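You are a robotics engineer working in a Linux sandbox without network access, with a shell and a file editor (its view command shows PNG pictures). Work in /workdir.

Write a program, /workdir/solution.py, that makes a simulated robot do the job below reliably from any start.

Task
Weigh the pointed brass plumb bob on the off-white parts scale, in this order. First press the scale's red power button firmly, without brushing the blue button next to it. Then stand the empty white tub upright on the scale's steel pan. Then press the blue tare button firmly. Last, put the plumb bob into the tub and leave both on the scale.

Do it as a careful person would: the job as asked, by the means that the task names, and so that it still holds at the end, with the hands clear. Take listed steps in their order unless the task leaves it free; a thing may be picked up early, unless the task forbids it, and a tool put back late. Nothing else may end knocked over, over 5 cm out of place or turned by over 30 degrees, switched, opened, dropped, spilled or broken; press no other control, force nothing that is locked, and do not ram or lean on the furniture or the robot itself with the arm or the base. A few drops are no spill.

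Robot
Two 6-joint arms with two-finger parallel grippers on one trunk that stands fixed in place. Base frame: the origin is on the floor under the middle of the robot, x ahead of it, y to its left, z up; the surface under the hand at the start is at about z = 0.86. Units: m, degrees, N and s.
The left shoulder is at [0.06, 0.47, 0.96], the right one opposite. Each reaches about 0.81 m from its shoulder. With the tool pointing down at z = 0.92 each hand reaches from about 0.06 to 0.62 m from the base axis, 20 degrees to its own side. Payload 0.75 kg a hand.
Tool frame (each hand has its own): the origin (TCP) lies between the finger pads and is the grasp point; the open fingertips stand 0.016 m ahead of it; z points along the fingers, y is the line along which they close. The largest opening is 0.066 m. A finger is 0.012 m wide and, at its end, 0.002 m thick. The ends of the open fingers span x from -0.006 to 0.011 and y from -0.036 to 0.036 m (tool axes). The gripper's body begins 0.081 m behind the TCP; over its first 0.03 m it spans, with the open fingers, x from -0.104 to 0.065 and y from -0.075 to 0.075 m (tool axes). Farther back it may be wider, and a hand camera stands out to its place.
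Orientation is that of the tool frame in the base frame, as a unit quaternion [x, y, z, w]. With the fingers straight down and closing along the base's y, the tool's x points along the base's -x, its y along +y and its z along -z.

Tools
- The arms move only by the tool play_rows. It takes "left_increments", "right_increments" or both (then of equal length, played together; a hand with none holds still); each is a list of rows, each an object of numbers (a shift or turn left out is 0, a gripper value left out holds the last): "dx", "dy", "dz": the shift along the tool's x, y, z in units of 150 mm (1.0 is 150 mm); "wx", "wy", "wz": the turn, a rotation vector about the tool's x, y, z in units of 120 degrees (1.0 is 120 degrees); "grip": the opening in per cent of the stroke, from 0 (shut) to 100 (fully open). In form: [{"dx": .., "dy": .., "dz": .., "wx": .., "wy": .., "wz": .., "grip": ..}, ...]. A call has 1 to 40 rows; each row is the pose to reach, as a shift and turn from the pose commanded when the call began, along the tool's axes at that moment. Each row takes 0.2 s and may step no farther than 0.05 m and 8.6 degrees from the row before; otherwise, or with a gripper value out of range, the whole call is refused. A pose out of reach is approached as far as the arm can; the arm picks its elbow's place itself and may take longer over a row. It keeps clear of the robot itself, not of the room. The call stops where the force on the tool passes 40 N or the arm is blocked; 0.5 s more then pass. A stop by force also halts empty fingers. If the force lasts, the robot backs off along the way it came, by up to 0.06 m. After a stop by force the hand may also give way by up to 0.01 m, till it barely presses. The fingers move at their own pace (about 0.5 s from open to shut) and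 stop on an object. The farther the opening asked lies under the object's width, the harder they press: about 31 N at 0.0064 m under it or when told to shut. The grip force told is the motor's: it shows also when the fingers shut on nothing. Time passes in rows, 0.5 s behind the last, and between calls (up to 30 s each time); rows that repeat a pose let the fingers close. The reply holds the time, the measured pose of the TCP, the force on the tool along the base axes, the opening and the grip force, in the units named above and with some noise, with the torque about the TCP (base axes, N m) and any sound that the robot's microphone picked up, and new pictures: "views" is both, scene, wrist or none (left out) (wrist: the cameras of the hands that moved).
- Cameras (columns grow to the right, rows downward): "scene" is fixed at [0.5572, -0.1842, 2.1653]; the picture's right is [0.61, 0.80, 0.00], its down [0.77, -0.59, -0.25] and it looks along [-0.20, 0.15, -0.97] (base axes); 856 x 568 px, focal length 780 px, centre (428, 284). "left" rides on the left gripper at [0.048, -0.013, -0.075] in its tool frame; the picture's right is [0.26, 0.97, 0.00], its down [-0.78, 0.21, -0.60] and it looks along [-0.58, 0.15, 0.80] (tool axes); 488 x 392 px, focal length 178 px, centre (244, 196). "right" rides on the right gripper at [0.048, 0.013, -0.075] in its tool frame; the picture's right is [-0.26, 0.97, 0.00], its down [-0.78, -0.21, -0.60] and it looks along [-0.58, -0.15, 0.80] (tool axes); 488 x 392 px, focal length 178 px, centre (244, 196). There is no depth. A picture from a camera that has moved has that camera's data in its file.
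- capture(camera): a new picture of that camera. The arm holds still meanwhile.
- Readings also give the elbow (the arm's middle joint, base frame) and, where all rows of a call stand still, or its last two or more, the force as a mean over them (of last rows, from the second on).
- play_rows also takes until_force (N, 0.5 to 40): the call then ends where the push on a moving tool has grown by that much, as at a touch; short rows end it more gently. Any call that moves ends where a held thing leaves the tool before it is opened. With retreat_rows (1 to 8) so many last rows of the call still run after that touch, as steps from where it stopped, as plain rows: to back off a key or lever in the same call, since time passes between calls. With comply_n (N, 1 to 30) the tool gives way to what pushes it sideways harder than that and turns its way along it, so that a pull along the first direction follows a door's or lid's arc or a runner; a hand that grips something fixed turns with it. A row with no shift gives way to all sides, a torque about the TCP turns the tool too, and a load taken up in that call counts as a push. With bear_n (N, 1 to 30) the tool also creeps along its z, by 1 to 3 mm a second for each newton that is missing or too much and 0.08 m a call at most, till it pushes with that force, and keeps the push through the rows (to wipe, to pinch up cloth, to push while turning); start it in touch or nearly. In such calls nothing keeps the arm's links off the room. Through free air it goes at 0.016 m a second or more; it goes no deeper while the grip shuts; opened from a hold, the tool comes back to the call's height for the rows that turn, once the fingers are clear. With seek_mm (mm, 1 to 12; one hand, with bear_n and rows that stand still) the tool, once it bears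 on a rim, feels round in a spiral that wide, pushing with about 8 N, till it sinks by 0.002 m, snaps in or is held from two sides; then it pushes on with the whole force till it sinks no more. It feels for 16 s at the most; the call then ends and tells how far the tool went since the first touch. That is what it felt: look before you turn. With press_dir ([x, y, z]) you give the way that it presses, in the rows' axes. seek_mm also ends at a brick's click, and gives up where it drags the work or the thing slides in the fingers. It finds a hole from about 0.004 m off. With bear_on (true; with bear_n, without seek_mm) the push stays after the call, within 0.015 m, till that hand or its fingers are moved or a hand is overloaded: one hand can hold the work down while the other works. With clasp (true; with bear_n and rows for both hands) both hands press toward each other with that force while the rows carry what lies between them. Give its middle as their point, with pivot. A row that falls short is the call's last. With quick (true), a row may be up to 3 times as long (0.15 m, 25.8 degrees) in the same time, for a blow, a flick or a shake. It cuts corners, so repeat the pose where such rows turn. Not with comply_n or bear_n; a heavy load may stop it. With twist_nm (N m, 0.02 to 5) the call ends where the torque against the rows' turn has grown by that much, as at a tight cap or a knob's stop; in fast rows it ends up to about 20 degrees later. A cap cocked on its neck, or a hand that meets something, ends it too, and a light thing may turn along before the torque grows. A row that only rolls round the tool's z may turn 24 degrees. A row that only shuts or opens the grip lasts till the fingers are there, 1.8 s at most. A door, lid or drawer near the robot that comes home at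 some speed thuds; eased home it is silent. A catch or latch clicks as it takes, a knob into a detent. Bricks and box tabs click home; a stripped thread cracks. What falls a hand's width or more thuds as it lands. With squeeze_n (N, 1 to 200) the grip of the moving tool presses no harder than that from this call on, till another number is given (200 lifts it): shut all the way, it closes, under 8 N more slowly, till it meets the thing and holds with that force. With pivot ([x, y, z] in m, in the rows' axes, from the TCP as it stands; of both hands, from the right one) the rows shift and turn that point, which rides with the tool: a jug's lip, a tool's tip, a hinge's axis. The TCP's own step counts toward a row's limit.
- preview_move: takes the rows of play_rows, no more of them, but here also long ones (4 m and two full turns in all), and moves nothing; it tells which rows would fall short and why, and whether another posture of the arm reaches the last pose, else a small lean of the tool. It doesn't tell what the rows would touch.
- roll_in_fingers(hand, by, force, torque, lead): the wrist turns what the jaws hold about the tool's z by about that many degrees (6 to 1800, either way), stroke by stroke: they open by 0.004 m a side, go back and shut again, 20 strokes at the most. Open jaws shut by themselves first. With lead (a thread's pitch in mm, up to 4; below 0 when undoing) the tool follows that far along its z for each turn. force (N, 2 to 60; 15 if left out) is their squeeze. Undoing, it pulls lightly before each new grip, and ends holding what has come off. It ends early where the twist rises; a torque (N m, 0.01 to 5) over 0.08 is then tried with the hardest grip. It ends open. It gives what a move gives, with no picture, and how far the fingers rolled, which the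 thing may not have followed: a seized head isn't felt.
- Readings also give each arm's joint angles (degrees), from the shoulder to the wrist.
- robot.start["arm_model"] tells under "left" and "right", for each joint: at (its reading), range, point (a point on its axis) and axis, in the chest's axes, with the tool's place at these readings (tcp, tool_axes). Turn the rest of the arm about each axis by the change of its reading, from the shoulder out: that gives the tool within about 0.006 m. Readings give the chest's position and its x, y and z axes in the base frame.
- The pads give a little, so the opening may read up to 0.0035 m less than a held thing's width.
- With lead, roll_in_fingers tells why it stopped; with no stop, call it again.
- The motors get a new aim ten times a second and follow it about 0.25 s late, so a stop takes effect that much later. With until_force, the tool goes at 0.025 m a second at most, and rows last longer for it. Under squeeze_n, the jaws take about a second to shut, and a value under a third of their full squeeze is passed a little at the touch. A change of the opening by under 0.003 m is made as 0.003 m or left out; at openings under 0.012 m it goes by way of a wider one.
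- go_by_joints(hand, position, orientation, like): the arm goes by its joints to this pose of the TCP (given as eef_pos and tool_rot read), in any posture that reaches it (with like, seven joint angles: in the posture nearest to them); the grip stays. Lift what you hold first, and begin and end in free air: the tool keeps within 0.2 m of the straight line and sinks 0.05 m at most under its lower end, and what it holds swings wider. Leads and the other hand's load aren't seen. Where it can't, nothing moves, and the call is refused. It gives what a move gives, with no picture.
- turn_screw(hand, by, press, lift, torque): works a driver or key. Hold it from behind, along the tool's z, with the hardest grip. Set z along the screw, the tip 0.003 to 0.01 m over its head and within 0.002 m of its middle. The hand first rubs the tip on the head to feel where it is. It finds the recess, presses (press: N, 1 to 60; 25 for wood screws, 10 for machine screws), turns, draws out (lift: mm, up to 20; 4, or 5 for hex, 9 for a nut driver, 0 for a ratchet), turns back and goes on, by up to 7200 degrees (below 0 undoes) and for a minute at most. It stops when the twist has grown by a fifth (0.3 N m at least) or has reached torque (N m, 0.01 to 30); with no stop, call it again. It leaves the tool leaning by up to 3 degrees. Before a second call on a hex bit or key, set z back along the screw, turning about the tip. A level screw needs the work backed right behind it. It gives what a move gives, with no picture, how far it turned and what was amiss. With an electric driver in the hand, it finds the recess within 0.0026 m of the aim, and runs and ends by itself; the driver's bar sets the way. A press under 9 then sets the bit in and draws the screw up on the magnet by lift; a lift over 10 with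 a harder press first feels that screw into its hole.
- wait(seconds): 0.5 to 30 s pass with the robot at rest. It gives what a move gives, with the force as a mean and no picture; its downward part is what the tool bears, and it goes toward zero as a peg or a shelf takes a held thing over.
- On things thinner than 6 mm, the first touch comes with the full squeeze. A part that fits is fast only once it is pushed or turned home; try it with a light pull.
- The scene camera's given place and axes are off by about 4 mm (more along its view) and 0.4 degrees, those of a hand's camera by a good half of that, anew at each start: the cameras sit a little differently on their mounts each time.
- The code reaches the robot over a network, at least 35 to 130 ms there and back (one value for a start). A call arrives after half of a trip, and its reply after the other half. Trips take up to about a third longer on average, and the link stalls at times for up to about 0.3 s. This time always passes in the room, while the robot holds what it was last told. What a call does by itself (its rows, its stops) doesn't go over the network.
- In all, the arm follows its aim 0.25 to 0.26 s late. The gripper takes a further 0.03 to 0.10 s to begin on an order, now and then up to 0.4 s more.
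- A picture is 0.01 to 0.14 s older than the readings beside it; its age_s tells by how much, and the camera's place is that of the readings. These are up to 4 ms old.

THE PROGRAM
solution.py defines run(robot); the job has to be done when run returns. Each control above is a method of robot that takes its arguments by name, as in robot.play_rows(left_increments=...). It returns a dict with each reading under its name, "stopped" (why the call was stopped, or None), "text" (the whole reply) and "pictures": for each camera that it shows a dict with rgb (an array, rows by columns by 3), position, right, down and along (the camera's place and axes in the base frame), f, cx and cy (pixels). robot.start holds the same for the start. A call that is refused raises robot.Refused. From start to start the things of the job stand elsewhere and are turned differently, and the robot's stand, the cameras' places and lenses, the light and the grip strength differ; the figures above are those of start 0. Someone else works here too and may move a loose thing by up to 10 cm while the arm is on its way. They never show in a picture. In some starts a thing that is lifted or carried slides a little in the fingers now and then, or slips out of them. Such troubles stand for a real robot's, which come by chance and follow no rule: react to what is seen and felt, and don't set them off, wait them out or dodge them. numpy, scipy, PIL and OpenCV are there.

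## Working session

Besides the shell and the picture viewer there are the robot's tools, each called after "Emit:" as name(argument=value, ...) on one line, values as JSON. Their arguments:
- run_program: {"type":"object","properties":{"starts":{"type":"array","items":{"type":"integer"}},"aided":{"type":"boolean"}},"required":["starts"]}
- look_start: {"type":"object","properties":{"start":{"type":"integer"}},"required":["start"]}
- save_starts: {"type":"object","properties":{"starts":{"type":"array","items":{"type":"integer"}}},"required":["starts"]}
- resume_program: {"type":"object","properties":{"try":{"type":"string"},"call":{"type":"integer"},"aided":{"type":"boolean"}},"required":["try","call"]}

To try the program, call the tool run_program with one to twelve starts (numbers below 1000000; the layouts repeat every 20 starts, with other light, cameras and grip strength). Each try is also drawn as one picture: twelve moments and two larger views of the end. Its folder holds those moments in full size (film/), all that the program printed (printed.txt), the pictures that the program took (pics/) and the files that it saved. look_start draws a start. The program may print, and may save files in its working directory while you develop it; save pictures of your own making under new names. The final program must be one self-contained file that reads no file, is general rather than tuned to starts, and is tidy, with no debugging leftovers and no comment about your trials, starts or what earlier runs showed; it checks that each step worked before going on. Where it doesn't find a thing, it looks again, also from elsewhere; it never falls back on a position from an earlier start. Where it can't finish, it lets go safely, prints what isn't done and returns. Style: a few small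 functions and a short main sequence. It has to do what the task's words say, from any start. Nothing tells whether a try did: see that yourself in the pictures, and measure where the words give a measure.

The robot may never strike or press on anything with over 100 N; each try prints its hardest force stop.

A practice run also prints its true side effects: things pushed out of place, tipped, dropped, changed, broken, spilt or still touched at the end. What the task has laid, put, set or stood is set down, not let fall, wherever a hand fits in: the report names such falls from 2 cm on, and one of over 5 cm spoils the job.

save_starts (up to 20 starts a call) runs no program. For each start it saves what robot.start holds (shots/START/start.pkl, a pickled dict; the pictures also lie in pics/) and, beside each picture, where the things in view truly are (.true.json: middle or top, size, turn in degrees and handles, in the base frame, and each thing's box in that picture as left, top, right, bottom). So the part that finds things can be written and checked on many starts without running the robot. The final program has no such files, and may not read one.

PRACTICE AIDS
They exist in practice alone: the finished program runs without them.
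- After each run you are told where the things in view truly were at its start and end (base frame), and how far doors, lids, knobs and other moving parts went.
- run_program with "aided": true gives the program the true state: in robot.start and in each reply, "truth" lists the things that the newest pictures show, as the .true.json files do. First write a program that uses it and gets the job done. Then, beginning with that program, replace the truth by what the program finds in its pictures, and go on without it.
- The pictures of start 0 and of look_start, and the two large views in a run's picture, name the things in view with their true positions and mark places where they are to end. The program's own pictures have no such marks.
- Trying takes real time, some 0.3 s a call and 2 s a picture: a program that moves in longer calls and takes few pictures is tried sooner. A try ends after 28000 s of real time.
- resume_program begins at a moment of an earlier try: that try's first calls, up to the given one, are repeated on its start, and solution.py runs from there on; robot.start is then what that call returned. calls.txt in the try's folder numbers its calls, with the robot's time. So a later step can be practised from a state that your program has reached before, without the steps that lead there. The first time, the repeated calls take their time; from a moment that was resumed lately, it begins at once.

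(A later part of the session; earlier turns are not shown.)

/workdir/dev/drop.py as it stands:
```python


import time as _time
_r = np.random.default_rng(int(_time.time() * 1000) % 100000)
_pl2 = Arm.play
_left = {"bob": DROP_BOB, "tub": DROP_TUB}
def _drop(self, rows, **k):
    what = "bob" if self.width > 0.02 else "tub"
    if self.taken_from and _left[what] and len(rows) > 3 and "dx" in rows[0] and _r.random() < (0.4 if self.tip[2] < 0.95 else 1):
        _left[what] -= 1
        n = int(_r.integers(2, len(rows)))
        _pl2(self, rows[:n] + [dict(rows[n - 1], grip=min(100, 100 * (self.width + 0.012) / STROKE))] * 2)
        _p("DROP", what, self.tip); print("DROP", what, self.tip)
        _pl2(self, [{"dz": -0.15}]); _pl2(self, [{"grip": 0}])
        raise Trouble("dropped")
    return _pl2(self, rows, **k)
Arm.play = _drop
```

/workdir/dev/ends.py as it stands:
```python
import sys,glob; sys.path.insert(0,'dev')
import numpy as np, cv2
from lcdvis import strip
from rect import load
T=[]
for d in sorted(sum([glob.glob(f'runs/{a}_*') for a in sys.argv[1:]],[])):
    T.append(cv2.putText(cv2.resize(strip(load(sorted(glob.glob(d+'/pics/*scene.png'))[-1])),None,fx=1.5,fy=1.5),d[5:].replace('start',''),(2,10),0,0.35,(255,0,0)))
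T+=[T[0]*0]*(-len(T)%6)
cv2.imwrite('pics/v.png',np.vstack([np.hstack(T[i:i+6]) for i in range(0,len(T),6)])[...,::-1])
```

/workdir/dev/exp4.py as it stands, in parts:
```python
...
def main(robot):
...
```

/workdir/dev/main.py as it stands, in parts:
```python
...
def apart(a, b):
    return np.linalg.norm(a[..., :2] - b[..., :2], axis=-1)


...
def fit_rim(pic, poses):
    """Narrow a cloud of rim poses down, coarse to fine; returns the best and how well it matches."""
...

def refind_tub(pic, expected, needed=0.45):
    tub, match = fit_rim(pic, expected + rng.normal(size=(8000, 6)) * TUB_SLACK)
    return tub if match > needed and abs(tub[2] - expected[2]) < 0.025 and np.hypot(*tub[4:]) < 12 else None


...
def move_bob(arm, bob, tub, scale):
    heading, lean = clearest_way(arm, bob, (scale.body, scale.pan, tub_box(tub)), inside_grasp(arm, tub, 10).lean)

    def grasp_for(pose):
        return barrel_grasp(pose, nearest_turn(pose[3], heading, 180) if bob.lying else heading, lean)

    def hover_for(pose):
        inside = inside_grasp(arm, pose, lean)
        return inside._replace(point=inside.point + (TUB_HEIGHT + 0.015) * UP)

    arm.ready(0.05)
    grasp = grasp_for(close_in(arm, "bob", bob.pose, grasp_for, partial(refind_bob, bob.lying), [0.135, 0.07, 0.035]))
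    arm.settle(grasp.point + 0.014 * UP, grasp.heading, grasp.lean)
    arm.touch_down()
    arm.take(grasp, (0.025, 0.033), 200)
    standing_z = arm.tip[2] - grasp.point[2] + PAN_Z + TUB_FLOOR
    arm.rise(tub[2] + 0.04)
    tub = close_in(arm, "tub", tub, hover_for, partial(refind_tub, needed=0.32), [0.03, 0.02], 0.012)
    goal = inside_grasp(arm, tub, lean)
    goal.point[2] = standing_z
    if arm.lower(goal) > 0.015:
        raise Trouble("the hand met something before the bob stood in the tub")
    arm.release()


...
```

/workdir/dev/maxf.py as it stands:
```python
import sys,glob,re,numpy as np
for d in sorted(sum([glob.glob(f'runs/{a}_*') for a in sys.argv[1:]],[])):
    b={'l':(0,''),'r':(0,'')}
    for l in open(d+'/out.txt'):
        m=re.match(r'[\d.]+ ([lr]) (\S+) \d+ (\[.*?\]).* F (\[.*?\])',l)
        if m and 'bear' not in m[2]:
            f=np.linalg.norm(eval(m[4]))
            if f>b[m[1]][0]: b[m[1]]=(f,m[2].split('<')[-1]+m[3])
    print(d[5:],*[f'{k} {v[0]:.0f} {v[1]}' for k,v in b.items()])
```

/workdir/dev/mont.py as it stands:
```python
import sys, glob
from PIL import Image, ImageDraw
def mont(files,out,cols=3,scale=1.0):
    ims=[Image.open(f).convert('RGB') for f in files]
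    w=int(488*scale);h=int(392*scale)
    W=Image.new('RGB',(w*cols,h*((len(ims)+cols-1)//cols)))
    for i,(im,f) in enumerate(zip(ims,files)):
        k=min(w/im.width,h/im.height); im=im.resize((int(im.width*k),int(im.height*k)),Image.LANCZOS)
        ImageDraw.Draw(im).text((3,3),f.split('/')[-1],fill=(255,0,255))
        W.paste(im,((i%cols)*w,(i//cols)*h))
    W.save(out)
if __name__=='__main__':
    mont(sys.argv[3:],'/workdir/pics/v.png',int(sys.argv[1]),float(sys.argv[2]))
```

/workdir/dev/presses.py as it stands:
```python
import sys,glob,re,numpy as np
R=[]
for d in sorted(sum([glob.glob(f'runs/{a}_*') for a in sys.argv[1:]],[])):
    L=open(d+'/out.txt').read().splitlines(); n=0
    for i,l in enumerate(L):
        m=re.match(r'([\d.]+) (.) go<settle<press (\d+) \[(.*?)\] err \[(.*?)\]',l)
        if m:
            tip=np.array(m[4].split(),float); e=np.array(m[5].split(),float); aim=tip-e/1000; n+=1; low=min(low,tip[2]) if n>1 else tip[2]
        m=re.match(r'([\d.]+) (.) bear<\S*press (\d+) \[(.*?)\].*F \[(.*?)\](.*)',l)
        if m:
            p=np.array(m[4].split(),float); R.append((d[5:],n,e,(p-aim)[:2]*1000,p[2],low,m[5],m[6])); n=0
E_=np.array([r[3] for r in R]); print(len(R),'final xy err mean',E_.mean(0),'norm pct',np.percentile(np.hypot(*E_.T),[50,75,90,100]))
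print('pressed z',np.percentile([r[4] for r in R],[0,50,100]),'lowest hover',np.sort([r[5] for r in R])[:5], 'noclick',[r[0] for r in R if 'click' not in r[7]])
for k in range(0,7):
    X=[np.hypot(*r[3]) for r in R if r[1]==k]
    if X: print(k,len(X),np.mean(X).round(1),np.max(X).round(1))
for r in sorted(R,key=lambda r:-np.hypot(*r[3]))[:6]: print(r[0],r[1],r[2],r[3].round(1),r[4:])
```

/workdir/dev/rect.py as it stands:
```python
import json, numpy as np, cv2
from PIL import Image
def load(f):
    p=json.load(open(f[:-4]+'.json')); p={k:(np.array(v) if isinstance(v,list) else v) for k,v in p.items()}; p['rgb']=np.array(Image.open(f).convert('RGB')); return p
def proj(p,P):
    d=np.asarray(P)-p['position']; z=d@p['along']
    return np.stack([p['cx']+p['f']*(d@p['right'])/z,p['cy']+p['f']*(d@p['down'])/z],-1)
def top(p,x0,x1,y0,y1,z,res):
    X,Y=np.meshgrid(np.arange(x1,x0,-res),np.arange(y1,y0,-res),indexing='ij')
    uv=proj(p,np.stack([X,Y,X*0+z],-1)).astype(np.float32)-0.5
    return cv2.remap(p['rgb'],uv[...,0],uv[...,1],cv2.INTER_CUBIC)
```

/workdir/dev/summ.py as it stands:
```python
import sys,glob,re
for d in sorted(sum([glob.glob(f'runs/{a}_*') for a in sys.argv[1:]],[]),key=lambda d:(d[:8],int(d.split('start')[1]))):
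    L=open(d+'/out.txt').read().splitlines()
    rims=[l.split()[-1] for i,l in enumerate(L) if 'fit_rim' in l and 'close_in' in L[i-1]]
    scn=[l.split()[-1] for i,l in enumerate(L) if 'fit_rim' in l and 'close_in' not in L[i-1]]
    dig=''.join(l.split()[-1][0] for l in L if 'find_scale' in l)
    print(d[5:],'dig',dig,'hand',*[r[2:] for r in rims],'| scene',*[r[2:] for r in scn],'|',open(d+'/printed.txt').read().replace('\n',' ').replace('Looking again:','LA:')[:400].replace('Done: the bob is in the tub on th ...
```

Emit:
run_program(starts=[236,241,242,243,244,245,246,247,248,250])

```text
start 236: the program ran to its end; ended at 138 s after 90 calls; force stops 0; side effects: none; picture: runs/020_start236/film.png
truly, at the start (base frame, m): scale power button middle [0.25, 0.115, 0.908], slid to -0.0 (shut 0.0, open 0.003); weighing tub middle [0.36, -0.143, 0.89], turned -16.0 degrees; scale top [0.385, 0.15, 0.924], turned -90.0 degrees; scale tare button middle [0.25, 0.072, 0.908], slid to -0.0 (shut 0.0, open 0.003); plumb bob middle [0.239, 0.314, 0.885], turned 93.0 degrees; scale pan middle [0.385, 0.15, 0.921], slid to -0.0 (shut -0.002, open 0.01); parts scale middle [0.35, 0.15, 0.882], turned -90.0 degrees; pine offcut middle [0.57, -0.07, 0.879], turned -88.0 degrees; subfloor sample middle [0.57, -0.18, 0.879], turned -90.0 degrees; filled panel middle [0.615, 0.16, 0.869], turned -90.0 degrees
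truly, at the end (base frame, m): scale power button middle [0.25, 0.116, 0.908], slid to -0.0 (shut 0.0, open 0.003); weighing tub middle [0.383, 0.153, 0.953], turned -67.0 degrees; scale top [0.385, 0.15, 0.924], turned -90.0 degrees; scale tare button middle [0.25, 0.073, 0.908], slid to -0.0 (shut 0.0, open 0.003); plumb bob middle [0.386, 0.155, 0.952], turned 38.0 degrees; index card middle [0.53, -0.7, 0.861], turned -90.0 degrees; marked drawer front middle [0.55, 0.53, 0.869], turned -88.0 degrees; tags bin middle [0.56, -0.53, 0.88], turned 0.0 degrees
truly, parts that move: scale power button slides from 0 (shut) to 3 (open) mm: -0 at the start, -0 to 3 on the way, -0 at the end; scale tare button slides from 0 (shut) to 3 (open) mm: -0 at the start, -0 to 3 on the way, -0 at the end; scale pan slides from -2 (shut) to 10 (open) mm: -0 at the start, -0 to 1.5 on the way, 0.4 at the end
Done: the bob is in the tub on the tared scale.

start 241: the program ran to its end; ended at 137 s after 88 calls; force stops 0; side effects: none; picture: runs/020_start241/film.png
truly, at the start (base frame, m): scale power button middle [0.3, 0.065, 0.908], slid to -0.0 (shut 0.0, open 0.003); weighing tub middle [0.324, -0.197, 0.89], turned -167.0 degrees; scale top [0.435, 0.1, 0.924], turned -90.0 degrees; scale tare button middle [0.3, 0.022, 0.908], slid to -0.0 (shut 0.0, open 0.003); plumb bob middle [0.382, 0.297, 0.885], turned -139.0 degrees; scale pan middle [0.435, 0.1, 0.921], slid to -0.0 (shut -0.002, open 0.01); parts scale middle [0.4, 0.1, 0.882], turned -90.0 degrees; pine offcut middle [0.62, -0.12, 0.879], turned -88.0 degrees
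truly, at the end (base frame, m): scale power button middle [0.3, 0.066, 0.908], slid to -0.0 (shut 0.0, open 0.003); weighing tub middle [0.43, 0.103, 0.953], turned -166.0 degrees; scale top [0.435, 0.101, 0.924], turned -90.0 degrees; scale tare button middle [0.3, 0.023, 0.908], slid to -0.0 (shut 0.0, open 0.003); plumb bob middle [0.431, 0.104, 0.952], turned 143.0 degrees; tags bin middle [0.61, -0.58, 0.88], turned 0.0 degrees
truly, parts that move: scale power button slides from 0 (shut) to 3 (open) mm: -0 at the start, -0 to 3 on the way, -0 at the end; scale tare button slides from 0 (shut) to 3 (open) mm: -0 at the start, -0 to 3 on the way, -0 at the end; scale pan slides from -2 (shut) to 10 (open) mm: -0 at the start, -0 to 1.8 on the way, 0.4 at the end
Done: the bob is in the tub on the tared scale.

start 242: the program ran to its end; ended at 148 s after 98 calls; force stops 0; side effects: none; picture: runs/020_start242/film.png
truly, at the start (base frame, m): scale power button middle [0.25, 0.065, 0.908], slid to -0.0 (shut 0.0, open 0.003); weighing tub middle [0.347, -0.269, 0.89], turned -39.0 degrees; scale top [0.385, 0.1, 0.924], turned -90.0 degrees; scale tare button middle [0.25, 0.022, 0.908], slid to -0.0 (shut 0.0, open 0.003); plumb bob middle [0.331, 0.382, 0.885], turned 122.0 degrees; scale pan middle [0.385, 0.1, 0.921], slid to -0.0 (shut -0.002, open 0.01); parts scale middle [0.35, 0.1, 0.882], turned -90.0 degrees; pine offcut middle [0.57, -0.12, 0.879], turned -88.0 degrees; filled panel middle [0.615, 0.11, 0.869], turned -90.0 degrees; subfloor sample middle [0.57, -0.23, 0.879], turned -90.0 degrees
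truly, at the end (base frame, m): scale power button middle [0.25, 0.066, 0.908], slid to -0.0 (shut 0.0, open 0.003); weighing tub middle [0.388, 0.1, 0.953], turned -82.0 degrees; scale top [0.385, 0.101, 0.924], turned -90.0 degrees; scale tare button middle [0.25, 0.023, 0.908], slid to -0.0 (shut 0.0, open 0.003); plumb bob middle [0.39, 0.096, 0.952], turned 36.0 degrees; index card middle [0.53, -0.75, 0.861], turned -90.0 degrees; tags bin middle [0.56, -0.58, 0.88], turned 0.0 degrees; marked drawer front middle [0.55, 0.48, 0.869], turned -88.0 degrees; brass bar pull middle [0.58, -0.454, 0.869], turned -1.0 degrees
truly, parts that move: scale power button slides from 0 (shut) to 3 (open) mm: -0 at the start, -0 to 3 on the way, -0 at the end; scale tare button slides from 0 (shut) to 3 (open) mm: -0 at the start, -0 to 3 on the way, -0 at the end; scale pan slides from -2 (shut) to 10 (open) mm: -0 at the start, -0 to 1.1 on the way, 0.4 at the end; cordless drill bit turns from 0 (shut) to 360 (open) degrees: 0 at the start, 0 to 0 on the way, 0 at the end; right cleat screw slides from 0 (shut) to 20 (open) mm: 0 at the start, 0 to 0 on the way, 0 at the end; green screw gun bit turns from 0 (shut) to 360 (open) degrees: -0 at the start, -0 to -0 on the way, -0 at the end; pack d release button turns from 0 (shut) to 12 (open) degrees: -0 at the start, -0 to -0 on the way, -0 at the end
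Looking again: the bob is not where it was seen
Done: the bob is in the tub on the tared scale.

start 243: the program ran to its end; ended at 138 s after 90 calls; force stops 0; side effects: none; picture: runs/020_start243/film.png
truly, at the start (base frame, m): scale power button middle [0.25, 0.015, 0.908], slid to -0.0 (shut 0.0, open 0.003); weighing tub middle [0.349, -0.266, 0.89], turned 31.0 degrees; scale top [0.385, 0.05, 0.924], turned -90.0 degrees; scale tare button middle [0.25, -0.028, 0.908], slid to -0.0 (shut 0.0, open 0.003); plumb bob middle [0.271, 0.291, 0.885], turned 21.0 degrees; scale pan middle [0.385, 0.05, 0.921], slid to -0.0 (shut -0.002, open 0.01); parts scale middle [0.35, 0.05, 0.882], turned -90.0 degrees; pine offcut middle [0.57, -0.17, 0.879], turned -88.0 degrees; subfloor sample middle [0.57, -0.28, 0.879], turned -90.0 degrees; filled panel middle [0.615, 0.06, 0.869], turned -90.0 degrees; brass bar pull middle [0.58, -0.412, 0.869], turned 0.0 degrees
truly, at the end (base frame, m): scale power button middle [0.25, 0.016, 0.908], slid to -0.0 (shut 0.0, open 0.003); weighing tub middle [0.384, 0.053, 0.953], turned -3.0 degrees; scale top [0.385, 0.05, 0.924], turned -90.0 degrees; scale tare button middle [0.25, -0.027, 0.908], slid to -0.0 (shut 0.0, open 0.003); plumb bob middle [0.39, 0.053, 0.952], turned -76.0 degrees; tags bin middle [0.56, -0.63, 0.88], turned 0.0 degrees; index card middle [0.53, -0.8, 0.861], turned -90.0 degrees; brass bar pull middle [0.58, -0.504, 0.869], turned -1.0 degrees; marked drawer front middle [0.55, 0.43, 0.869], turned -88.0 degrees; brass bar pull middle [0.58, -0.458, 0.869], turned 0.0 degrees; pulls bin middle [0.58, -0.46, 0.887], turned 0.0 degrees
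truly, parts that move: scale power button slides from 0 (shut) to 3 (open) mm: -0 at the start, -0 to 3 on the way, -0 at the end; scale tare button slides from 0 (shut) to 3 (open) mm: -0 at the start, -0 to 3 on the way, -0 at the end; scale pan slides from -2 (shut) to 10 (open) mm: -0 at the start, -0 to 1.8 on the way, 0.4 at the end
Done: the bob is in the tub on the tared scale.

start 244: the program ran to its end; ended at 135 s after 88 calls; force stops 0; side effects: none; picture: runs/020_start244/film.png
truly, at the start (base frame, m): scale power button middle [0.25, -0.035, 0.908], slid to -0.0 (shut 0.0, open 0.003); weighing tub middle [0.299, -0.187, 0.89], turned -179.0 degrees; scale top [0.385, 0.0, 0.924], turned -90.0 degrees; scale tare button middle [0.25, -0.078, 0.908], slid to -0.0 (shut 0.0, open 0.003); plumb bob middle [0.424, 0.324, 0.885], turned 180.0 degrees; scale pan middle [0.385, 0.0, 0.921], slid to -0.0 (shut -0.002, open 0.01); parts scale middle [0.35, 0.0, 0.882], turned -90.0 degrees; pine offcut middle [0.57, -0.22, 0.879], turned -88.0 degrees; filled panel middle [0.615, 0.01, 0.869], turned -90.0 degrees; subfloor sample middle [0.57, -0.33, 0.879], turned -90.0 degrees
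truly, at the end (base frame, m): scale power button middle [0.25, -0.034, 0.908], slid to -0.0 (shut 0.0, open 0.003); weighing tub middle [0.391, 0.0, 0.953], turned 175.0 degrees; scale top [0.386, 0.001, 0.924], turned -90.0 degrees; scale tare button middle [0.25, -0.077, 0.908], slid to -0.0 (shut 0.0, open 0.003); plumb bob middle [0.394, -0.005, 0.952], turned 90.0 degrees; tags bin middle [0.56, -0.68, 0.88], turned 0.0 degrees; brass bar pull middle [0.58, -0.554, 0.869], turned -1.0 degrees; pulls bin middle [0.58, -0.51, 0.887], turned 0.0 degrees; brass bar pull middle [0.58, -0.508, 0.869], turned 0.0 degrees
truly, parts that move: scale power button slides from 0 (shut) to 3 (open) mm: -0 at the start, -0 to 3 on the way, -0 at the end; scale tare button slides from 0 (shut) to 3 (open) mm: -0 at the start, -0 to 3 on the way, -0 at the end; scale pan slides from -2 (shut) to 10 (open) mm: -0 at the start, -0 to 1.8 on the way, 0.4 at the end; green screw gun bit turns from 0 (shut) to 360 (open) degrees: -0 at the start, -0 to -0 on the way, -0 at the end; cordless drill bit turns from 0 (shut) to 360 (open) degrees: 0 at the start, 0 to 0 on the way, 0 at the end; pack d release button turns from 0 (shut) to 12 (open) degrees: -0 at the start, -0 to -0 on the way, -0 at the end; green screw gun trigger slides from 0 (shut) to 9 (open) mm: -0 at the start, -0 to -0 on the way, -0 at the end; right cleat screw slides from 0 (shut) to 20 (open) mm: 0 at the start, 0 to 0 on the way, 0 at the end
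Done: the bob is in the tub on the tared scale.

start 245: the program ran to its end; ended at 145 s after 89 calls; force stops 0; side effects: none; picture: runs/020_start245/film.png
truly, at the start (base frame, m): scale power button middle [0.3, 0.015, 0.908], slid to -0.0 (shut 0.0, open 0.003); weighing tub middle [0.357, -0.314, 0.89], turned -90.0 degrees; scale top [0.435, 0.05, 0.924], turned -90.0 degrees; scale tare button middle [0.3, -0.028, 0.908], slid to -0.0 (shut 0.0, open 0.003); plumb bob middle [0.342, 0.256, 0.885], turned 106.0 degrees; scale pan middle [0.435, 0.05, 0.921], slid to -0.0 (shut -0.002, open 0.01); parts scale middle [0.4, 0.05, 0.882], turned -90.0 degrees; pine offcut middle [0.62, -0.17, 0.879], turned -88.0 degrees; subfloor sample middle [0.62, -0.28, 0.879], turned -90.0 degrees
truly, at the end (base frame, m): scale power button middle [0.3, 0.016, 0.908], slid to -0.0 (shut 0.0, open 0.003); weighing tub middle [0.435, 0.057, 0.953], turned -93.0 degrees; scale top [0.435, 0.05, 0.924], turned -90.0 degrees; scale tare button middle [0.3, -0.027, 0.908], slid to -0.0 (shut 0.0, open 0.003); plumb bob middle [0.433, 0.055, 0.952], turned 100.0 degrees; index card middle [0.58, -0.8, 0.861], turned -90.0 degrees; tags bin middle [0.61, -0.63, 0.88], turned 0.0 degrees
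truly, parts that move: scale power button slides from 0 (shut) to 3 (open) mm: -0 at the start, -0 to 3 on the way, -0 at the end; scale tare button slides from 0 (shut) to 3 (open) mm: -0 at the start, -0 to 3 on the way, -0 at the end; scale pan slides from -2 (shut) to 10 (open) mm: -0 at the start, -0 to 1.6 on the way, 0.4 at the end
Done: the bob is in the tub on the tared scale.

start 246: the program ran to its end; ended at 138 s after 92 calls; force stops 0; side effects: none; picture: runs/020_start246/film.png
truly, at the start (base frame, m): scale power button middle [0.3, -0.035, 0.908], slid to -0.0 (shut 0.0, open 0.003); weighing tub middle [0.383, -0.301, 0.89], turned -169.0 degrees; scale top [0.435, 0.0, 0.924], turned -90.0 degrees; scale tare button middle [0.3, -0.078, 0.908], slid to -0.0 (shut 0.0, open 0.003); plumb bob middle [0.269, 0.267, 0.885], turned -136.0 degrees; scale pan middle [0.435, 0.0, 0.921], slid to -0.0 (shut -0.002, open 0.01); parts scale middle [0.4, 0.0, 0.882], turned -90.0 degrees; marked drawer front middle [0.6, 0.38, 0.869], turned -88.0 degrees; right cleat screw middle [0.6, 0.66, 0.914], slid to 0.0 (shut 0.0, open 0.02)
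truly, at the end (base frame, m): scale power button middle [0.3, -0.034, 0.908], slid to -0.0 (shut 0.0, open 0.003); weighing tub middle [0.435, -0.005, 0.953], turned -158.0 degrees; scale top [0.436, 0.001, 0.924], turned -90.0 degrees; scale tare button middle [0.3, -0.077, 0.908], slid to -0.0 (shut 0.0, open 0.003); plumb bob middle [0.438, -0.004, 0.952], turned 155.0 degrees; right cleat screw middle [0.6, 0.66, 0.914], slid to 0.0 (shut 0.0, open 0.02); tags bin middle [0.61, -0.68, 0.88], turned 0.0 degrees; hanging cleat middle [0.6, 0.76, 0.88], turned -90.0 degrees; index card middle [0.58, -0.85, 0.861], turned -90.0 degrees
truly, parts that move: scale power button slides from 0 (shut) to 3 (open) mm: -0 at the start, -0 to 3 on the way, -0 at the end; scale tare button slides from 0 (shut) to 3 (open) mm: -0 at the start, -0 to 3 on the way, -0 at the end; scale pan slides from -2 (shut) to 10 (open) mm: -0 at the start, -0 to 2 on the way, 0.4 at the end; right cleat screw slides from 0 (shut) to 20 (open) mm: 0 at the start, 0 to 0 on the way, 0 at the end
Done: the bob is in the tub on the tared scale.

start 247: the program ran to its end; ended at 143 s after 91 calls; force stops 0; side effects: none; picture: runs/020_start247/film.png
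truly, at the start (base frame, m): scale power button middle [0.25, 0.015, 0.908], slid to -0.0 (shut 0.0, open 0.003); weighing tub middle [0.252, -0.262, 0.89], turned -1.0 degrees; scale top [0.385, 0.05, 0.924], turned -90.0 degrees; scale tare button middle [0.25, -0.028, 0.908], slid to -0.0 (shut 0.0, open 0.003); plumb bob middle [0.377, 0.268, 0.885], turned 43.0 degrees; scale pan middle [0.385, 0.05, 0.921], slid to -0.0 (shut -0.002, open 0.01); parts scale middle [0.35, 0.05, 0.882], turned -90.0 degrees; pine offcut middle [0.57, -0.17, 0.879], turned -88.0 degrees; subfloor sample middle [0.57, -0.28, 0.879], turned -90.0 degrees; filled panel middle [0.615, 0.06, 0.869], turned -90.0 degrees; brass bar pull middle [0.58, -0.412, 0.869], turned 0.0 degrees
truly, at the end (base frame, m): scale power button middle [0.25, 0.015, 0.908], slid to -0.0 (shut 0.0, open 0.003); weighing tub middle [0.384, 0.05, 0.953], turned 4.0 degrees; scale top [0.385, 0.05, 0.924], turned -90.0 degrees; scale tare button middle [0.25, -0.028, 0.908], slid to -0.0 (shut 0.0, open 0.003); plumb bob middle [0.384, 0.05, 0.952], turned -39.0 degrees; tags bin middle [0.56, -0.63, 0.88], turned 0.0 degrees; index card middle [0.53, -0.8, 0.861], turned -90.0 degrees; hanging cleat middle [0.55, 0.81, 0.88], turned -90.0 degrees; brass bar pull middle [0.58, -0.504, 0.869], turned -1.0 degrees; marked drawer front middle [0.55, 0.43, 0.869], turned -88.0 degrees; brass bar pull middle [0.58, -0.458, 0.869], turned 0.0 degrees; pulls bin middle [0.58, -0.46, 0.887], turned 0.0 degrees
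truly, parts that move: scale power button slides from 0 (shut) to 3 (open) mm: -0 at the start, -0 to 3 on the way, -0 at the end; scale tare button slides from 0 (shut) to 3 (open) mm: -0 at the start, -0 to 3 on the way, -0 at the end; scale pan slides from -2 (shut) to 10 (open) mm: -0 at the start, -0 to 1.7 on the way, 0.4 at the end
Done: the bob is in the tub on the tared scale.

start 248: the program ran to its end; ended at 151 s after 104 calls; force stops 0; side effects: none; picture: runs/020_start248/film.png
truly, at the start (base frame, m): scale power button middle [0.35, 0.015, 0.908], slid to -0.0 (shut 0.0, open 0.003); weighing tub middle [0.46, -0.253, 0.89], turned 70.0 degrees; scale top [0.485, 0.05, 0.924], turned -90.0 degrees; scale tare button middle [0.35, -0.028, 0.908], slid to -0.0 (shut 0.0, open 0.003); plumb bob middle [0.448, 0.3, 0.885], turned -172.0 degrees; scale pan middle [0.485, 0.05, 0.921], slid to -0.0 (shut -0.002, open 0.01); parts scale middle [0.45, 0.05, 0.882], turned -90.0 degrees; pine offcut middle [0.67, -0.17, 0.879], turned -88.0 degrees; subfloor sample middle [0.67, -0.28, 0.879], turned -90.0 degrees
truly, at the end (base frame, m): scale power button middle [0.35, 0.015, 0.908], slid to -0.0 (shut 0.0, open 0.003); weighing tub middle [0.478, 0.049, 0.953], turned 104.0 degrees; scale top [0.485, 0.05, 0.924], turned -90.0 degrees; scale tare button middle [0.35, -0.028, 0.908], slid to -0.0 (shut 0.0, open 0.003); plumb bob middle [0.475, 0.044, 0.952], turned 120.0 degrees
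truly, parts that move: scale power button slides from 0 (shut) to 3 (open) mm: -0 at the start, -0 to 3 on the way, -0 at the end; scale tare button slides from 0 (shut) to 3 (open) mm: -0 at the start, -0 to 3 on the way, -0 at the end; scale pan slides from -2 (shut) to 10 (open) mm: -0 at the start, -0 to 1.9 on the way, 0.4 at the end
Looking again: the tub is not where it was seen
Done: the bob is in the tub on the tared scale.

start 250: the program ran to its end; ended at 139 s after 91 calls; force stops 0; side effects: none; picture: runs/020_start250/film.png
truly, at the start (base frame, m): scale power button middle [0.3, 0.015, 0.908], slid to -0.0 (shut 0.0, open 0.003); weighing tub middle [0.355, -0.206, 0.89], turned 165.0 degrees; scale top [0.435, 0.05, 0.924], turned -90.0 degrees; scale tare button middle [0.3, -0.028, 0.908], slid to -0.0 (shut 0.0, open 0.003); plumb bob middle [0.484, 0.339, 0.885], turned -119.0 degrees; scale pan middle [0.435, 0.05, 0.921], slid to -0.0 (shut -0.002, open 0.01); parts scale middle [0.4, 0.05, 0.882], turned -90.0 degrees; pine offcut middle [0.62, -0.17, 0.879], turned -88.0 degrees
truly, at the end (base frame, m): scale power button middle [0.3, 0.015, 0.908], slid to -0.0 (shut 0.0, open 0.003); weighing tub middle [0.43, 0.051, 0.953], turned 96.0 degrees; scale top [0.435, 0.05, 0.924], turned -90.0 degrees; scale tare button middle [0.3, -0.028, 0.908], slid to -0.0 (shut 0.0, open 0.003); plumb bob middle [0.432, 0.059, 0.952], turned 154.0 degrees; tags bin middle [0.61, -0.63, 0.88], turned 0.0 degrees
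truly, parts that move: scale power button slides from 0 (shut) to 3 (open) mm: -0 at the start, -0 to 3 on the way, -0 at the end; scale tare button slides from 0 (shut) to 3 (open) mm: -0 at the start, -0 to 3 on the way, -0 at the end; scale pan slides from -2 (shut) to 10 (open) mm: -0 at the start, -0 to 1.9 on the way, 0.4 at the end; green screw gun bit turns from 0 (shut) to 360 (open) degrees: -0 at the start, -0 to -0 on the way, -0 at the end; pack d release button turns from 0 (shut) to 12 (open) degrees: -0 at the start, -0 to -0 on the way, -0 at the end; cordless drill bit turns from 0 (shut) to 360 (open) degrees: 0 at the start, 0 to 0 on the way, 0 at the end; green screw gun trigger slides from 0 (shut) to 9 (open) mm: -0 at the start, -0 to -0 on the way, -0 at the end; pack c release button turns from 0 (shut) to 12 (open) degrees: -0 at the start, -0 to -0 on the way, -0 at the end
Done: the bob is in the tub on the tared scale.
```

```bash
cd /workdir; python3 dev/summ.py 020; python3 dev/presses.py 020; python3 dev/settles.py 020 | grep -v "ready\|park<"; python3 dev/maxf.py 020 | tail -12; python3 dev/ends.py 020
```

```text
020_start236 dig 01213 hand 82 79 69 42 40 | scene 29 86 66 34 65 41 67 41 | DONE 
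020_start241 dig 01213 hand 88 77 62 60 61 | scene 32 87 72 25 72 21 73 27 | DONE 
020_start242 dig 012113 hand 89 76 68 62 59 | scene 39 81 78 26 78 28 78 31 79 31 | LA: the bob is not where it was seen DONE 
020_start243 dig 01213 hand 82 74 64 57 62 | scene 39 85 76 47 76 47 77 47 | DONE 
020_start244 dig 01213 hand 78 73 65 56 61 | scene 30 83 80 43 81 44 82 44 | DONE 
020_start245 dig 01213 hand 91 80 70 59 63 | scene 38 87 75 22 75 27 76 20 | DONE 
020_start246 dig 01213 hand 72 57 49 64 54 | scene 43 75 77 49 77 49 78 49 | DONE 
020_start247 dig 01213 hand 85 75 63 64 59 | scene 33 84 88 51 88 53 88 52 | DONE 
020_start248 dig 011213 hand 72 61 46 69 60 61 63 58 | scene 32 70 32 69 78 51 79 51 81 50 | LA: the tub is not where it was seen DONE 
020_start250 dig 01213 hand 88 77 72 65 58 | scene 40 86 78 27 78 28 79 27 | DONE 
20 final xy err mean [0.845 0.995] norm pct [1.62321246 2.07354019 2.24952657 3.        ]
pressed z [0.9062  0.90945 0.9112 ] lowest hover [0.9244 0.9251 0.9253 0.9255 0.9256] noclick []
1 20 1.7 3.0
020_start250 1 [-0.9 -2.8 -4.7] [1.8 2.4] (np.float64(0.9092), np.float64(0.9263), '-0.5, 0.1, 17.9', ' click')
020_start242 1 [-1.2 -2.9 -5.4] [1.1 2.1] (np.float64(0.9102), np.float64(0.9256), '1.4, 2.6, 20.1', ' click')
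020_start246 1 [-2.1 -2.5 -4.6] [1. 2.] (np.float64(0.9068), np.float64(0.9264), '0.4, 0.0, 20.2', ' click')
020_start247 1 [-2.4 -0.1 -1.6] [-0.9  2. ] (np.float64(0.9103), np.float64(0.9294), '-0.4, 0.4, 17.5', ' click')
020_start245 1 [-1.1 -2.4 -5.3] [1.1 1.8] (np.float64(0.9089), np.float64(0.9257), '0.1, 1.6, 18.1', ' click')
020_start244 1 [-1.2 -3.7 -3.7] [1.9 0.8] (np.float64(0.9064), np.float64(0.9273), '-2.3, -2.3, 18.4', ' click')
go<close_in<move_bob 52 [(1, 43), (2, 9)] minz -3.2
go<close_in<move_tub 33 [(1, 33)] minz 0.0
go<close_in<press 60 [(1, 60)] minz 0.0
go<lower<move_bob 20 [(1, 15), (2, 4), (3, 1)] minz -13.9
go<lower<move_tub 20 [(1, 9), (2, 11)] minz -4.9
go<rise<move_bob 10 [(1, 3), (2, 7)] minz -0.5
go<rise<move_tub 10 [(1, 5), (2, 5)] minz -1.1
go<rise<park 42 [(1, 7), (2, 35)] minz -13.9
go<settle<move_bob 10 [(1, 9), (2, 1)] minz -1.8
go<settle<move_tub 10 [(1, 9), (2, 1)] minz -2.0
go<settle<press 20 [(1, 20)] minz 0.0
go<settle<press first xy [3.3 4.2 4.5 5.4] z [-6.6 -5.7 -4.8 -1.9 -0.9] mean [-1.4 -2.8 -4.3]
go<settle<move_tub first xy [1.2 1.9 3.  4.5] z [-4.3 -3.6 -0.7  0.2  0.8] mean [-0.1 -0.1 -1.1]
go<settle<move_bob first xy [0.8 1.2 2.3 5.9] z [-4.3 -1.4 -0.8  0.1  0.6] mean [-0.7  0.5 -0.9]
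020_start236 l 22 move_bob[0.3874 0.1531 1.0255] r 32 move_tub[0.4078 0.1071 1.0223]
020_start241 l 28 move_bob[0.4292 0.1108 1.0524] r 34 move_tub[0.4467 0.0394 1.0125]
020_start242 l 24 move_bob[0.3877 0.098  1.0243] r 29 move_tub[0.4009 0.0406 1.0085]
020_start243 l 31 move_bob[0.3885 0.0559 1.0209] r 29 park[ 0.3861 -0.0099  1.0529]
020_start244 l 33 move_bob[ 0.3915 -0.0063  1.0369] r 30 park[ 0.3826 -0.0663  1.0466]
020_start245 l 30 move_bob[0.4421 0.0544 1.0221] r 29 move_tub[ 0.4407 -0.0162  0.9998]
020_start246 l 31 move_bob[ 0.4262 -0.0028  1.054 ] r 29 move_tub[ 0.4588 -0.0725  1.0005]
020_start247 l 37 move_bob[0.3839 0.043  1.0014] r 29 move_tub[ 0.3836 -0.0088  1.0046]
020_start248 l 32 move_bob[0.4617 0.056  1.0573] r 34 move_tub[ 0.5022 -0.0039  1.0202]
020_start250 l 30 move_bob[0.4231 0.0555 1.0536] r 33 move_tub[ 0.4413 -0.005   1.0086]
```

View /workdir/pics/v.png

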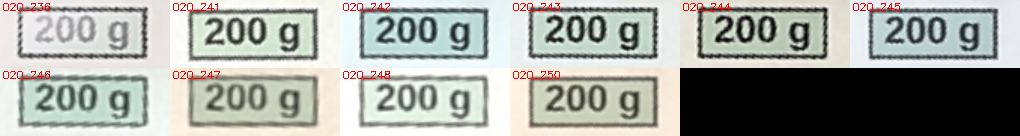

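```bash
cd /workdir; grep -A22 -m1 tub_goal runs/020_start248/out.txt | cut -c1-170; echo; grep -B1 -A18 -m1 clearest runs/020_start242/out.txt | cut -c1-170; echo; grep "lower<move_bob\|touch_down<lower" runs/020_start247/out.txt| cut -c1-170; grep -A8 -m1 tub_goal runs/020_start246/out.txt | cut -c1-170
```

```text
  tub_goal Grasp(point=array([ 0.5014, -0.0018,  0.9602]), heading=np.float64(15.194634312511624), lean=31)
32.2 r go<ready<move_tub 7 [ 0.3185 -0.4751  1.0796] err [-1.5 -5.1 -0.4] w 0.0422 0.1 F [-11.4, -0.8, -9.5] 
34.4 r go<close_in<move_tub 8 [ 0.3624 -0.282   1.0176] err [-1.2 -3.1 -0.1] w 0.0422 0.1 F [-8.9, -10.3, -5.3] 
  fit_rim [ 0.4659 -0.2483  0.9191 72.0139  2.5586 -1.1878] 0.72
36.0 r go<close_in<move_tub 3 [ 0.4175 -0.2855  0.9691] err [2.6 6.8 6.6] w 0.0422 0.0 F [1.1, 2.6, 6.9] 
  fit_rim [ 0.4702 -0.239   0.9181 71.4184  2.0463 -1.9044] 0.61
37.4 r go<close_in<move_tub 2 [ 0.4361 -0.2899  0.9323] err [ 0.1 -1.6  0.5] w 0.0422 0.0 F [2.5, 3.4, 7.2] 
  fit_rim [ 0.4914 -0.2012  0.9159 71.1175  2.5423 -0.6434] 0.46
39.7 r go<rise<park 6 [ 0.4383 -0.291   1.0297] err [  2.2  -1.2 -20.3] w 0.0422 0.1 F [-0.8, -1.7, -8.8] 
40.6 r go<rise<park 2 [ 0.4356 -0.2909  1.0508] err [-0.5 -1.1  0.8] w 0.0422 0.0 F [-0.2, -1.6, -9.8] 
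42.4 r go<ready<park 6 [ 0.3196 -0.4681  1.0789] err [-0.4  1.9 -1.1] w 0.0422 0.1 F [-1.6, 0.0, -11.2] 
44.3 r go<park<park 7 [ 0.2481 -0.6576  1.0822] err [-1.9  2.4  2.2] w 0.0422 0.1 F [-7.6, 8.4, -8.6] 
  button_places red [array([0.3361, 0.0176, 0.909 ])]
  button_places blue [array([ 0.3361, -0.0249,  0.909 ])]
  find_scale red [0.3361 0.0176 0.909 ] pan [0.471  0.0527 0.924 ] yaw 0.0 digits 1
  fit_rim [ 0.4014  0.0974  0.984  -0.3451 -0.1466 -1.2919] 0.32
  fit_rim [ 0.474  -0.2051  0.9165 69.2717  1.1936  1.5538] 0.69
  tub_goal Grasp(point=array([ 0.5014, -0.0022,  0.9602]), heading=np.float64(15.048076820202198), lean=31)
47.6 r go<ready<move_tub 7 [ 0.3208 -0.4773  1.0791] err [ 0.8 -7.3 -0.9] w 0.0422 0.0 F [-11.7, -0.1, -8.3] 
50.0 r go<close_in<move_tub 9 [ 0.3896 -0.2381  1.0164] err [-1.5 -3.  -1.3] w 0.0422 0.1 F [-9.8, -11.2, -6.0] 
  fit_rim [ 0.4934 -0.2053  0.9204 69.6413  0.7881 -2.8025] 0.69
51.6 r go<close_in<move_tub 3 [ 0.4432 -0.2425  0.9694] err [2.3 5.  4.5] w 0.0422 0.0 F [-1.9, -0.2, 3.1] 
  fit_rim [ 0.4927 -0.206   0.9177 70.5358  2.6652 -3.2462] 0.60

  best_bob Bob(pose=array([ 0.3319,  0.3845,  0.8682, -0.7343,  3.7642,  1.3876]), lying=False)
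  clearest_way (np.float64(2.5307172206874995), 10)
93.7 l go<ready<move_bob 7 [0.3202 0.4763 1.0786] err [ 0.2  6.2 -1.4] w 0.05 0.2 F [-9.8, 1.1, -7.4] 
95.2 l go<close_in<move_bob 5 [0.3142 0.384  0.9913] err [ 4.3  0.5 -1.6] w 0.05 0.1 F [11.6, -3.5, 3.5] 
  best_bob Bob(pose=array([ 0.3365,  0.3855,  0.8613, -2.8209, -0.2096, -1.573 ]), lying=False)
96.7 l go<close_in<move_bob 3 [0.3246 0.3832 0.9356] err [ 0.1 -1.8  6.7] w 0.05 0.1 F [-0.3, -1.0, 6.0] 
  best_bob Bob(pose=array([ 0.3568,  0.4305,  0.8699, 15.3897,  9.0896, -8.5902]), lying=False)
98.6 l go<rise<park 6 [0.3252 0.3844 1.0373] err [  0.6   1.2 -12.7] w 0.05 0.0 F [0.4, -2.0, -8.4] 
99.8 l go<ready<park 3 [0.3176 0.469  1.0867] err [-2.4 -1.1  6.7] w 0.05 0.0 F [-9.6, -0.3, -8.8] 
101.8 l go<park<park 7 [0.2495 0.6573 1.0773] err [-0.5 -2.8 -2.7] w 0.05 0.0 F [-6.3, -7.1, -6.8] 
  button_places red [array([0.2504, 0.0697, 0.909 ])]
  button_places blue [array([0.2502, 0.0269, 0.909 ]), array([ 0.4736, -0.5171,  0.909 ])]
  find_scale red [0.2504 0.0697 0.909 ] pan [0.3857 0.1038 0.924 ] yaw -0.3 digits 1
  fit_rim [ 0.3843  0.1029  0.9814  7.6966  0.6534 -1.7899] 0.78
  fit_rim [ 0.1753  0.0532  0.9195  2.8706 -1.1343  0.2901] 0.31
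  best_bob Bob(pose=array([0.3709, 0.4676, 0.868 , 2.9257, 5.1568, 1.0112]), lying=False)
  clearest_way (np.float64(-0.46874401180613656), 10)
106.0 l go<ready<move_bob 7 [0.3202 0.4751 1.0795] err [ 0.2  5.  -0.5] w 0.05 0.1 F [-9.6, 1.5, -7.5] 
107.4 l go<close_in<move_bob 4 [0.353  0.4669 0.9934] err [ 4.2 -0.8  0.5] w 0.05 0.1 F [8.1, -2.1, 4.5] 
  best_bob Bob(pose=array([ 0.3707,  0.4694,  0.8682,  4.0547, -0.6285, -0.3756]), lying=False)

54.4 r bear<touch_down<lower 12 [ 0.3858 -0.0086  0.9548]  w 0.0022 20.4 F [0.0, -1.0, 2.2] 
57.4 r bear<touch_down<lower 12 [ 0.3857 -0.0085  0.9541]  w 0.0022 20.5 F [-2.3, -5.7, 2.0] 
120.4 l go<lower<move_bob 1 [0.3839 0.043  1.0014] err [  1.3  -0.9 -15.7] w 0.0285 33.2 F [23.9, -26.9, 8.5] 
121.3 l go<lower<move_bob 1 [0.3824 0.0436 1.0164] err [-0.1 -0.3 -0.7] w 0.0285 32.9 F [16.8, -21.1, 4.1] 
122.9 l go<lower<move_bob 5 [0.3812 0.0437 0.9528] err [-1.4 -0.2  7.8] w 0.0285 33.4 F [15.7, -19.4, 1.9] 
123.9 l go<lower<move_bob 1 [0.3818 0.0431 0.9481] err [-0.7 -0.8  3.1] w 0.0285 33.0 F [8.0, -10.4, 0.0] 
127.0 l bear<touch_down<lower 12 [0.3825 0.0425 0.9352]  w 0.0285 32.8 F [6.7, -9.3, 4.1] 
130.0 l bear<touch_down<lower 12 [0.3832 0.0418 0.9258]  w 0.0285 33.0 F [-0.6, 0.3, 3.5] 
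133.1 l bear<touch_down<lower 12 [0.3834 0.0413 0.9255]  w 0.0285 32.9 F [10.2, -12.6, 13.2] 
  tub_goal Grasp(point=array([ 0.4602, -0.0707,  0.9602]), heading=np.float64(19.796778733667097), lean=10)
32.0 r go<ready<move_tub 7 [ 0.321  -0.4767  1.0763] err [ 1.  -6.6 -3.7] w 0.0421 0.0 F [-9.7, -0.2, -6.7] 
33.6 r go<close_in<move_tub 5 [ 0.3699 -0.3632  1.0399] err [ 1.6 -2.1  5.9] w 0.0421 0.2 F [1.0, -0.6, 6.3] 
  fit_rim [ 0.3783 -0.3049  0.912   8.4105 -0.0825  0.3124] 0.72
35.4 r go<close_in<move_tub 3 [ 0.3749 -0.3607  0.967 ] err [-0.2  3.6  0. ] w 0.0421 0.0 F [0.1, 0.3, 6.6] 
  fit_rim [ 0.3833 -0.3069  0.9147  7.2653  0.0753  3.0239] 0.57
37.0 r go<close_in<move_tub 2 [ 0.3845 -0.366   0.9347] err [ 0.1 -0.6 -0. ] w 0.0421 0.1 F [0.3, -0.3, 6.1] 
  fit_rim [ 0.3862 -0.3077  0.9157  9.1736  2.111   2.7547] 0.49
39.0 r go<settle<move_tub 4 [ 0.3958 -0.364   0.8894] err [-1.1  0.3  0.1] w 0.0421 0.0 F [0.6, 0.8, 5.6] 
```

```bash
cd /workdir; cat > /tmp/fa.py <<'E'
import sys,pickle; sys.path.insert(0,'dev')
import main as M, numpy as np, cv2
from multiprocessing import Pool
cv2.setNumThreads(1)
S=[s for s in pickle.load(open('dev/tubset.pkl','rb')) if s[0] in('near70','over')]
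def one(i):
    g,name,pic,sc,p=S[i]; pl=M.pale_lines; L=pl(pic); M.pale_lines=lambda _:L; out=[]; r=np.random.default_rng(i)
    for k in range(8):
        a=r.uniform(0,7); d=r.uniform(.04,.1); e=p+np.r_[np.cos(a)*d,np.sin(a)*d,0,0,0,0]
        q,m=M.fit_rim(pic,e+r.normal(size=(8000,6))*M.TUB_SLACK)
        out.append((g,M.apart(q,e),M.apart(q,p),m))
    M.pale_lines=pl
    return out
with Pool(2) as P: R=sum(P.map(one,range(len(S))),[])
for g in('near70','over'):
    A=np.array([r[1:] for r in R if r[0]==g]); wrong=A[:,1]>.015
    print(g,len(A),'found true',(~wrong).sum(),'wrong within18',np.sort(A[wrong&(A[:,0]<.018),2])[::-1].round(2),'wrong within 50',np.sort(A[wrong&(A[:,0]<.05),2])[::-1].round(2))
E
python3 /tmp/fa.py; python3 - <<'E'
import glob,re,numpy as np
v=[]
for d in sorted(glob.glob('/workdir/runs/01[3-8]_*')+glob.glob('/workdir/runs/020_*')):
    L=open(d+'/out.txt').read().splitlines()
    for i,l in enumerate(L[:-1]):
        if 'fit_rim' in l and 'close_in<move_tub' in L[i-1] and 'settle' in L[i+1]: v.append((float(l.split()[-1]),d[-12:]))
print(sorted(v)[:8],len(v))
E
python3 dev/mont.py 3 1 runs/020_start246/pics/02[5-9]_right.png runs/020_start246/pics/03[0-3]_right.png; ls runs/020_start246/pics | grep right.png
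```

```text
near70 104 found true 58 wrong within18 [0.34 0.28 0.28 0.27 0.23 0.19 0.11] wrong within 50 [0.49 0.46 0.43 0.39 0.35 0.34 0.34 0.34 0.31 0.3  0.28 0.28 0.28 0.27
 0.27 0.27 0.23 0.19 0.11 0.1  0.07 0.04]
over 240 found true 122 wrong within18 [0.39 0.34 0.31 0.31 0.29 0.28] wrong within 50 [0.6  0.6  0.6  0.6  0.6  0.5  0.49 0.48 0.47 0.47 0.47 0.46 0.46 0.46
 0.45 0.45 0.41 0.4  0.4  0.39 0.38 0.36 0.36 0.36 0.36 0.36 0.35 0.34
 0.34 0.34 0.33 0.33 0.32 0.32 0.31 0.31 0.31 0.31 0.31 0.31 0.3  0.3
 0.29 0.29 0.28 0.28 0.28 0.28 0.27 0.26 0.25 0.25 0.25 0.24 0.24 0.23
 0.22 0.2  0.19 0.19]
[(0.49, '020_start246'), (0.57, '018_start220'), (0.58, '/013_start41'), (0.58, '014_start201'), (0.59, '/013_start56'), (0.59, '014_start217'), (0.59, '015_start207'), (0.59, '015_start208')] 37
000_right.png
010_right.png
012_right.png
014_right.png
028_right.png
030_right.png
032_right.png
055_right.png
057_right.png
059_right.png
```

View /workdir/pics/v.png

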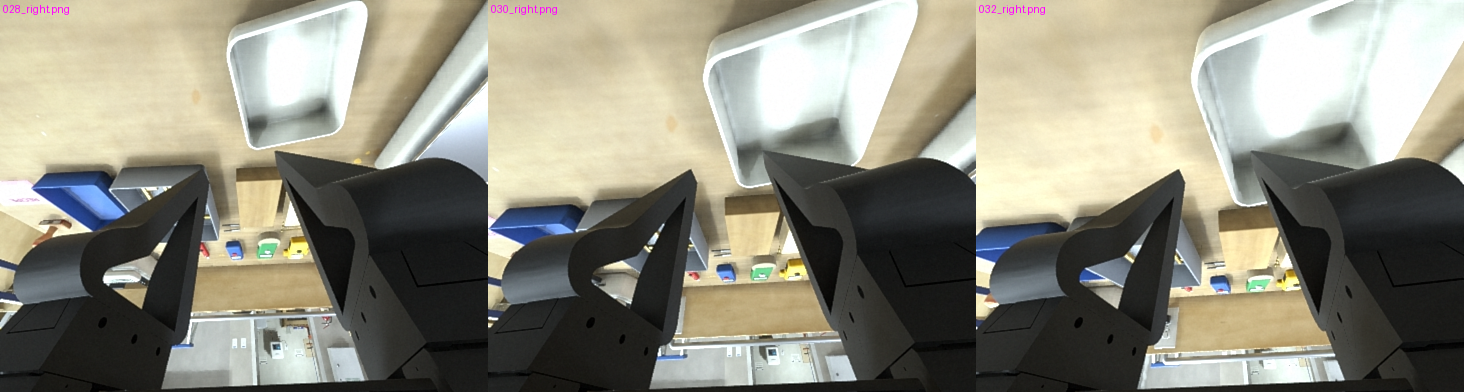

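```bash
cd /workdir; python3 - <<'E'
s=open('dev/main.py').read()
def rep(a,b):
    global s
    assert s.count(a)==1,(a,s.count(a)); s=s.replace(a,b)
rep("def refind_tub(pic, expected, needed=0.45):","def refind_tub(pic, expected):")
rep("match > needed and abs","match > 0.34 and abs")
rep("partial(refind_tub, needed=0.32)","refind_tub")
open('dev/main.py','w').write(s)
E
sed -i 's/(0.4 if self.tip\[2\] < 0.95 else 1)/(DROP_P if self.tip[2] < 0.95 else 1)/' dev/drop.py
(cat dev/main.py dev/wrap.py; echo "DROP_BOB, DROP_TUB, DROP_P = 1, 0, 1"; cat dev/drop.py) > solution.py
```

```text
(no output)
```

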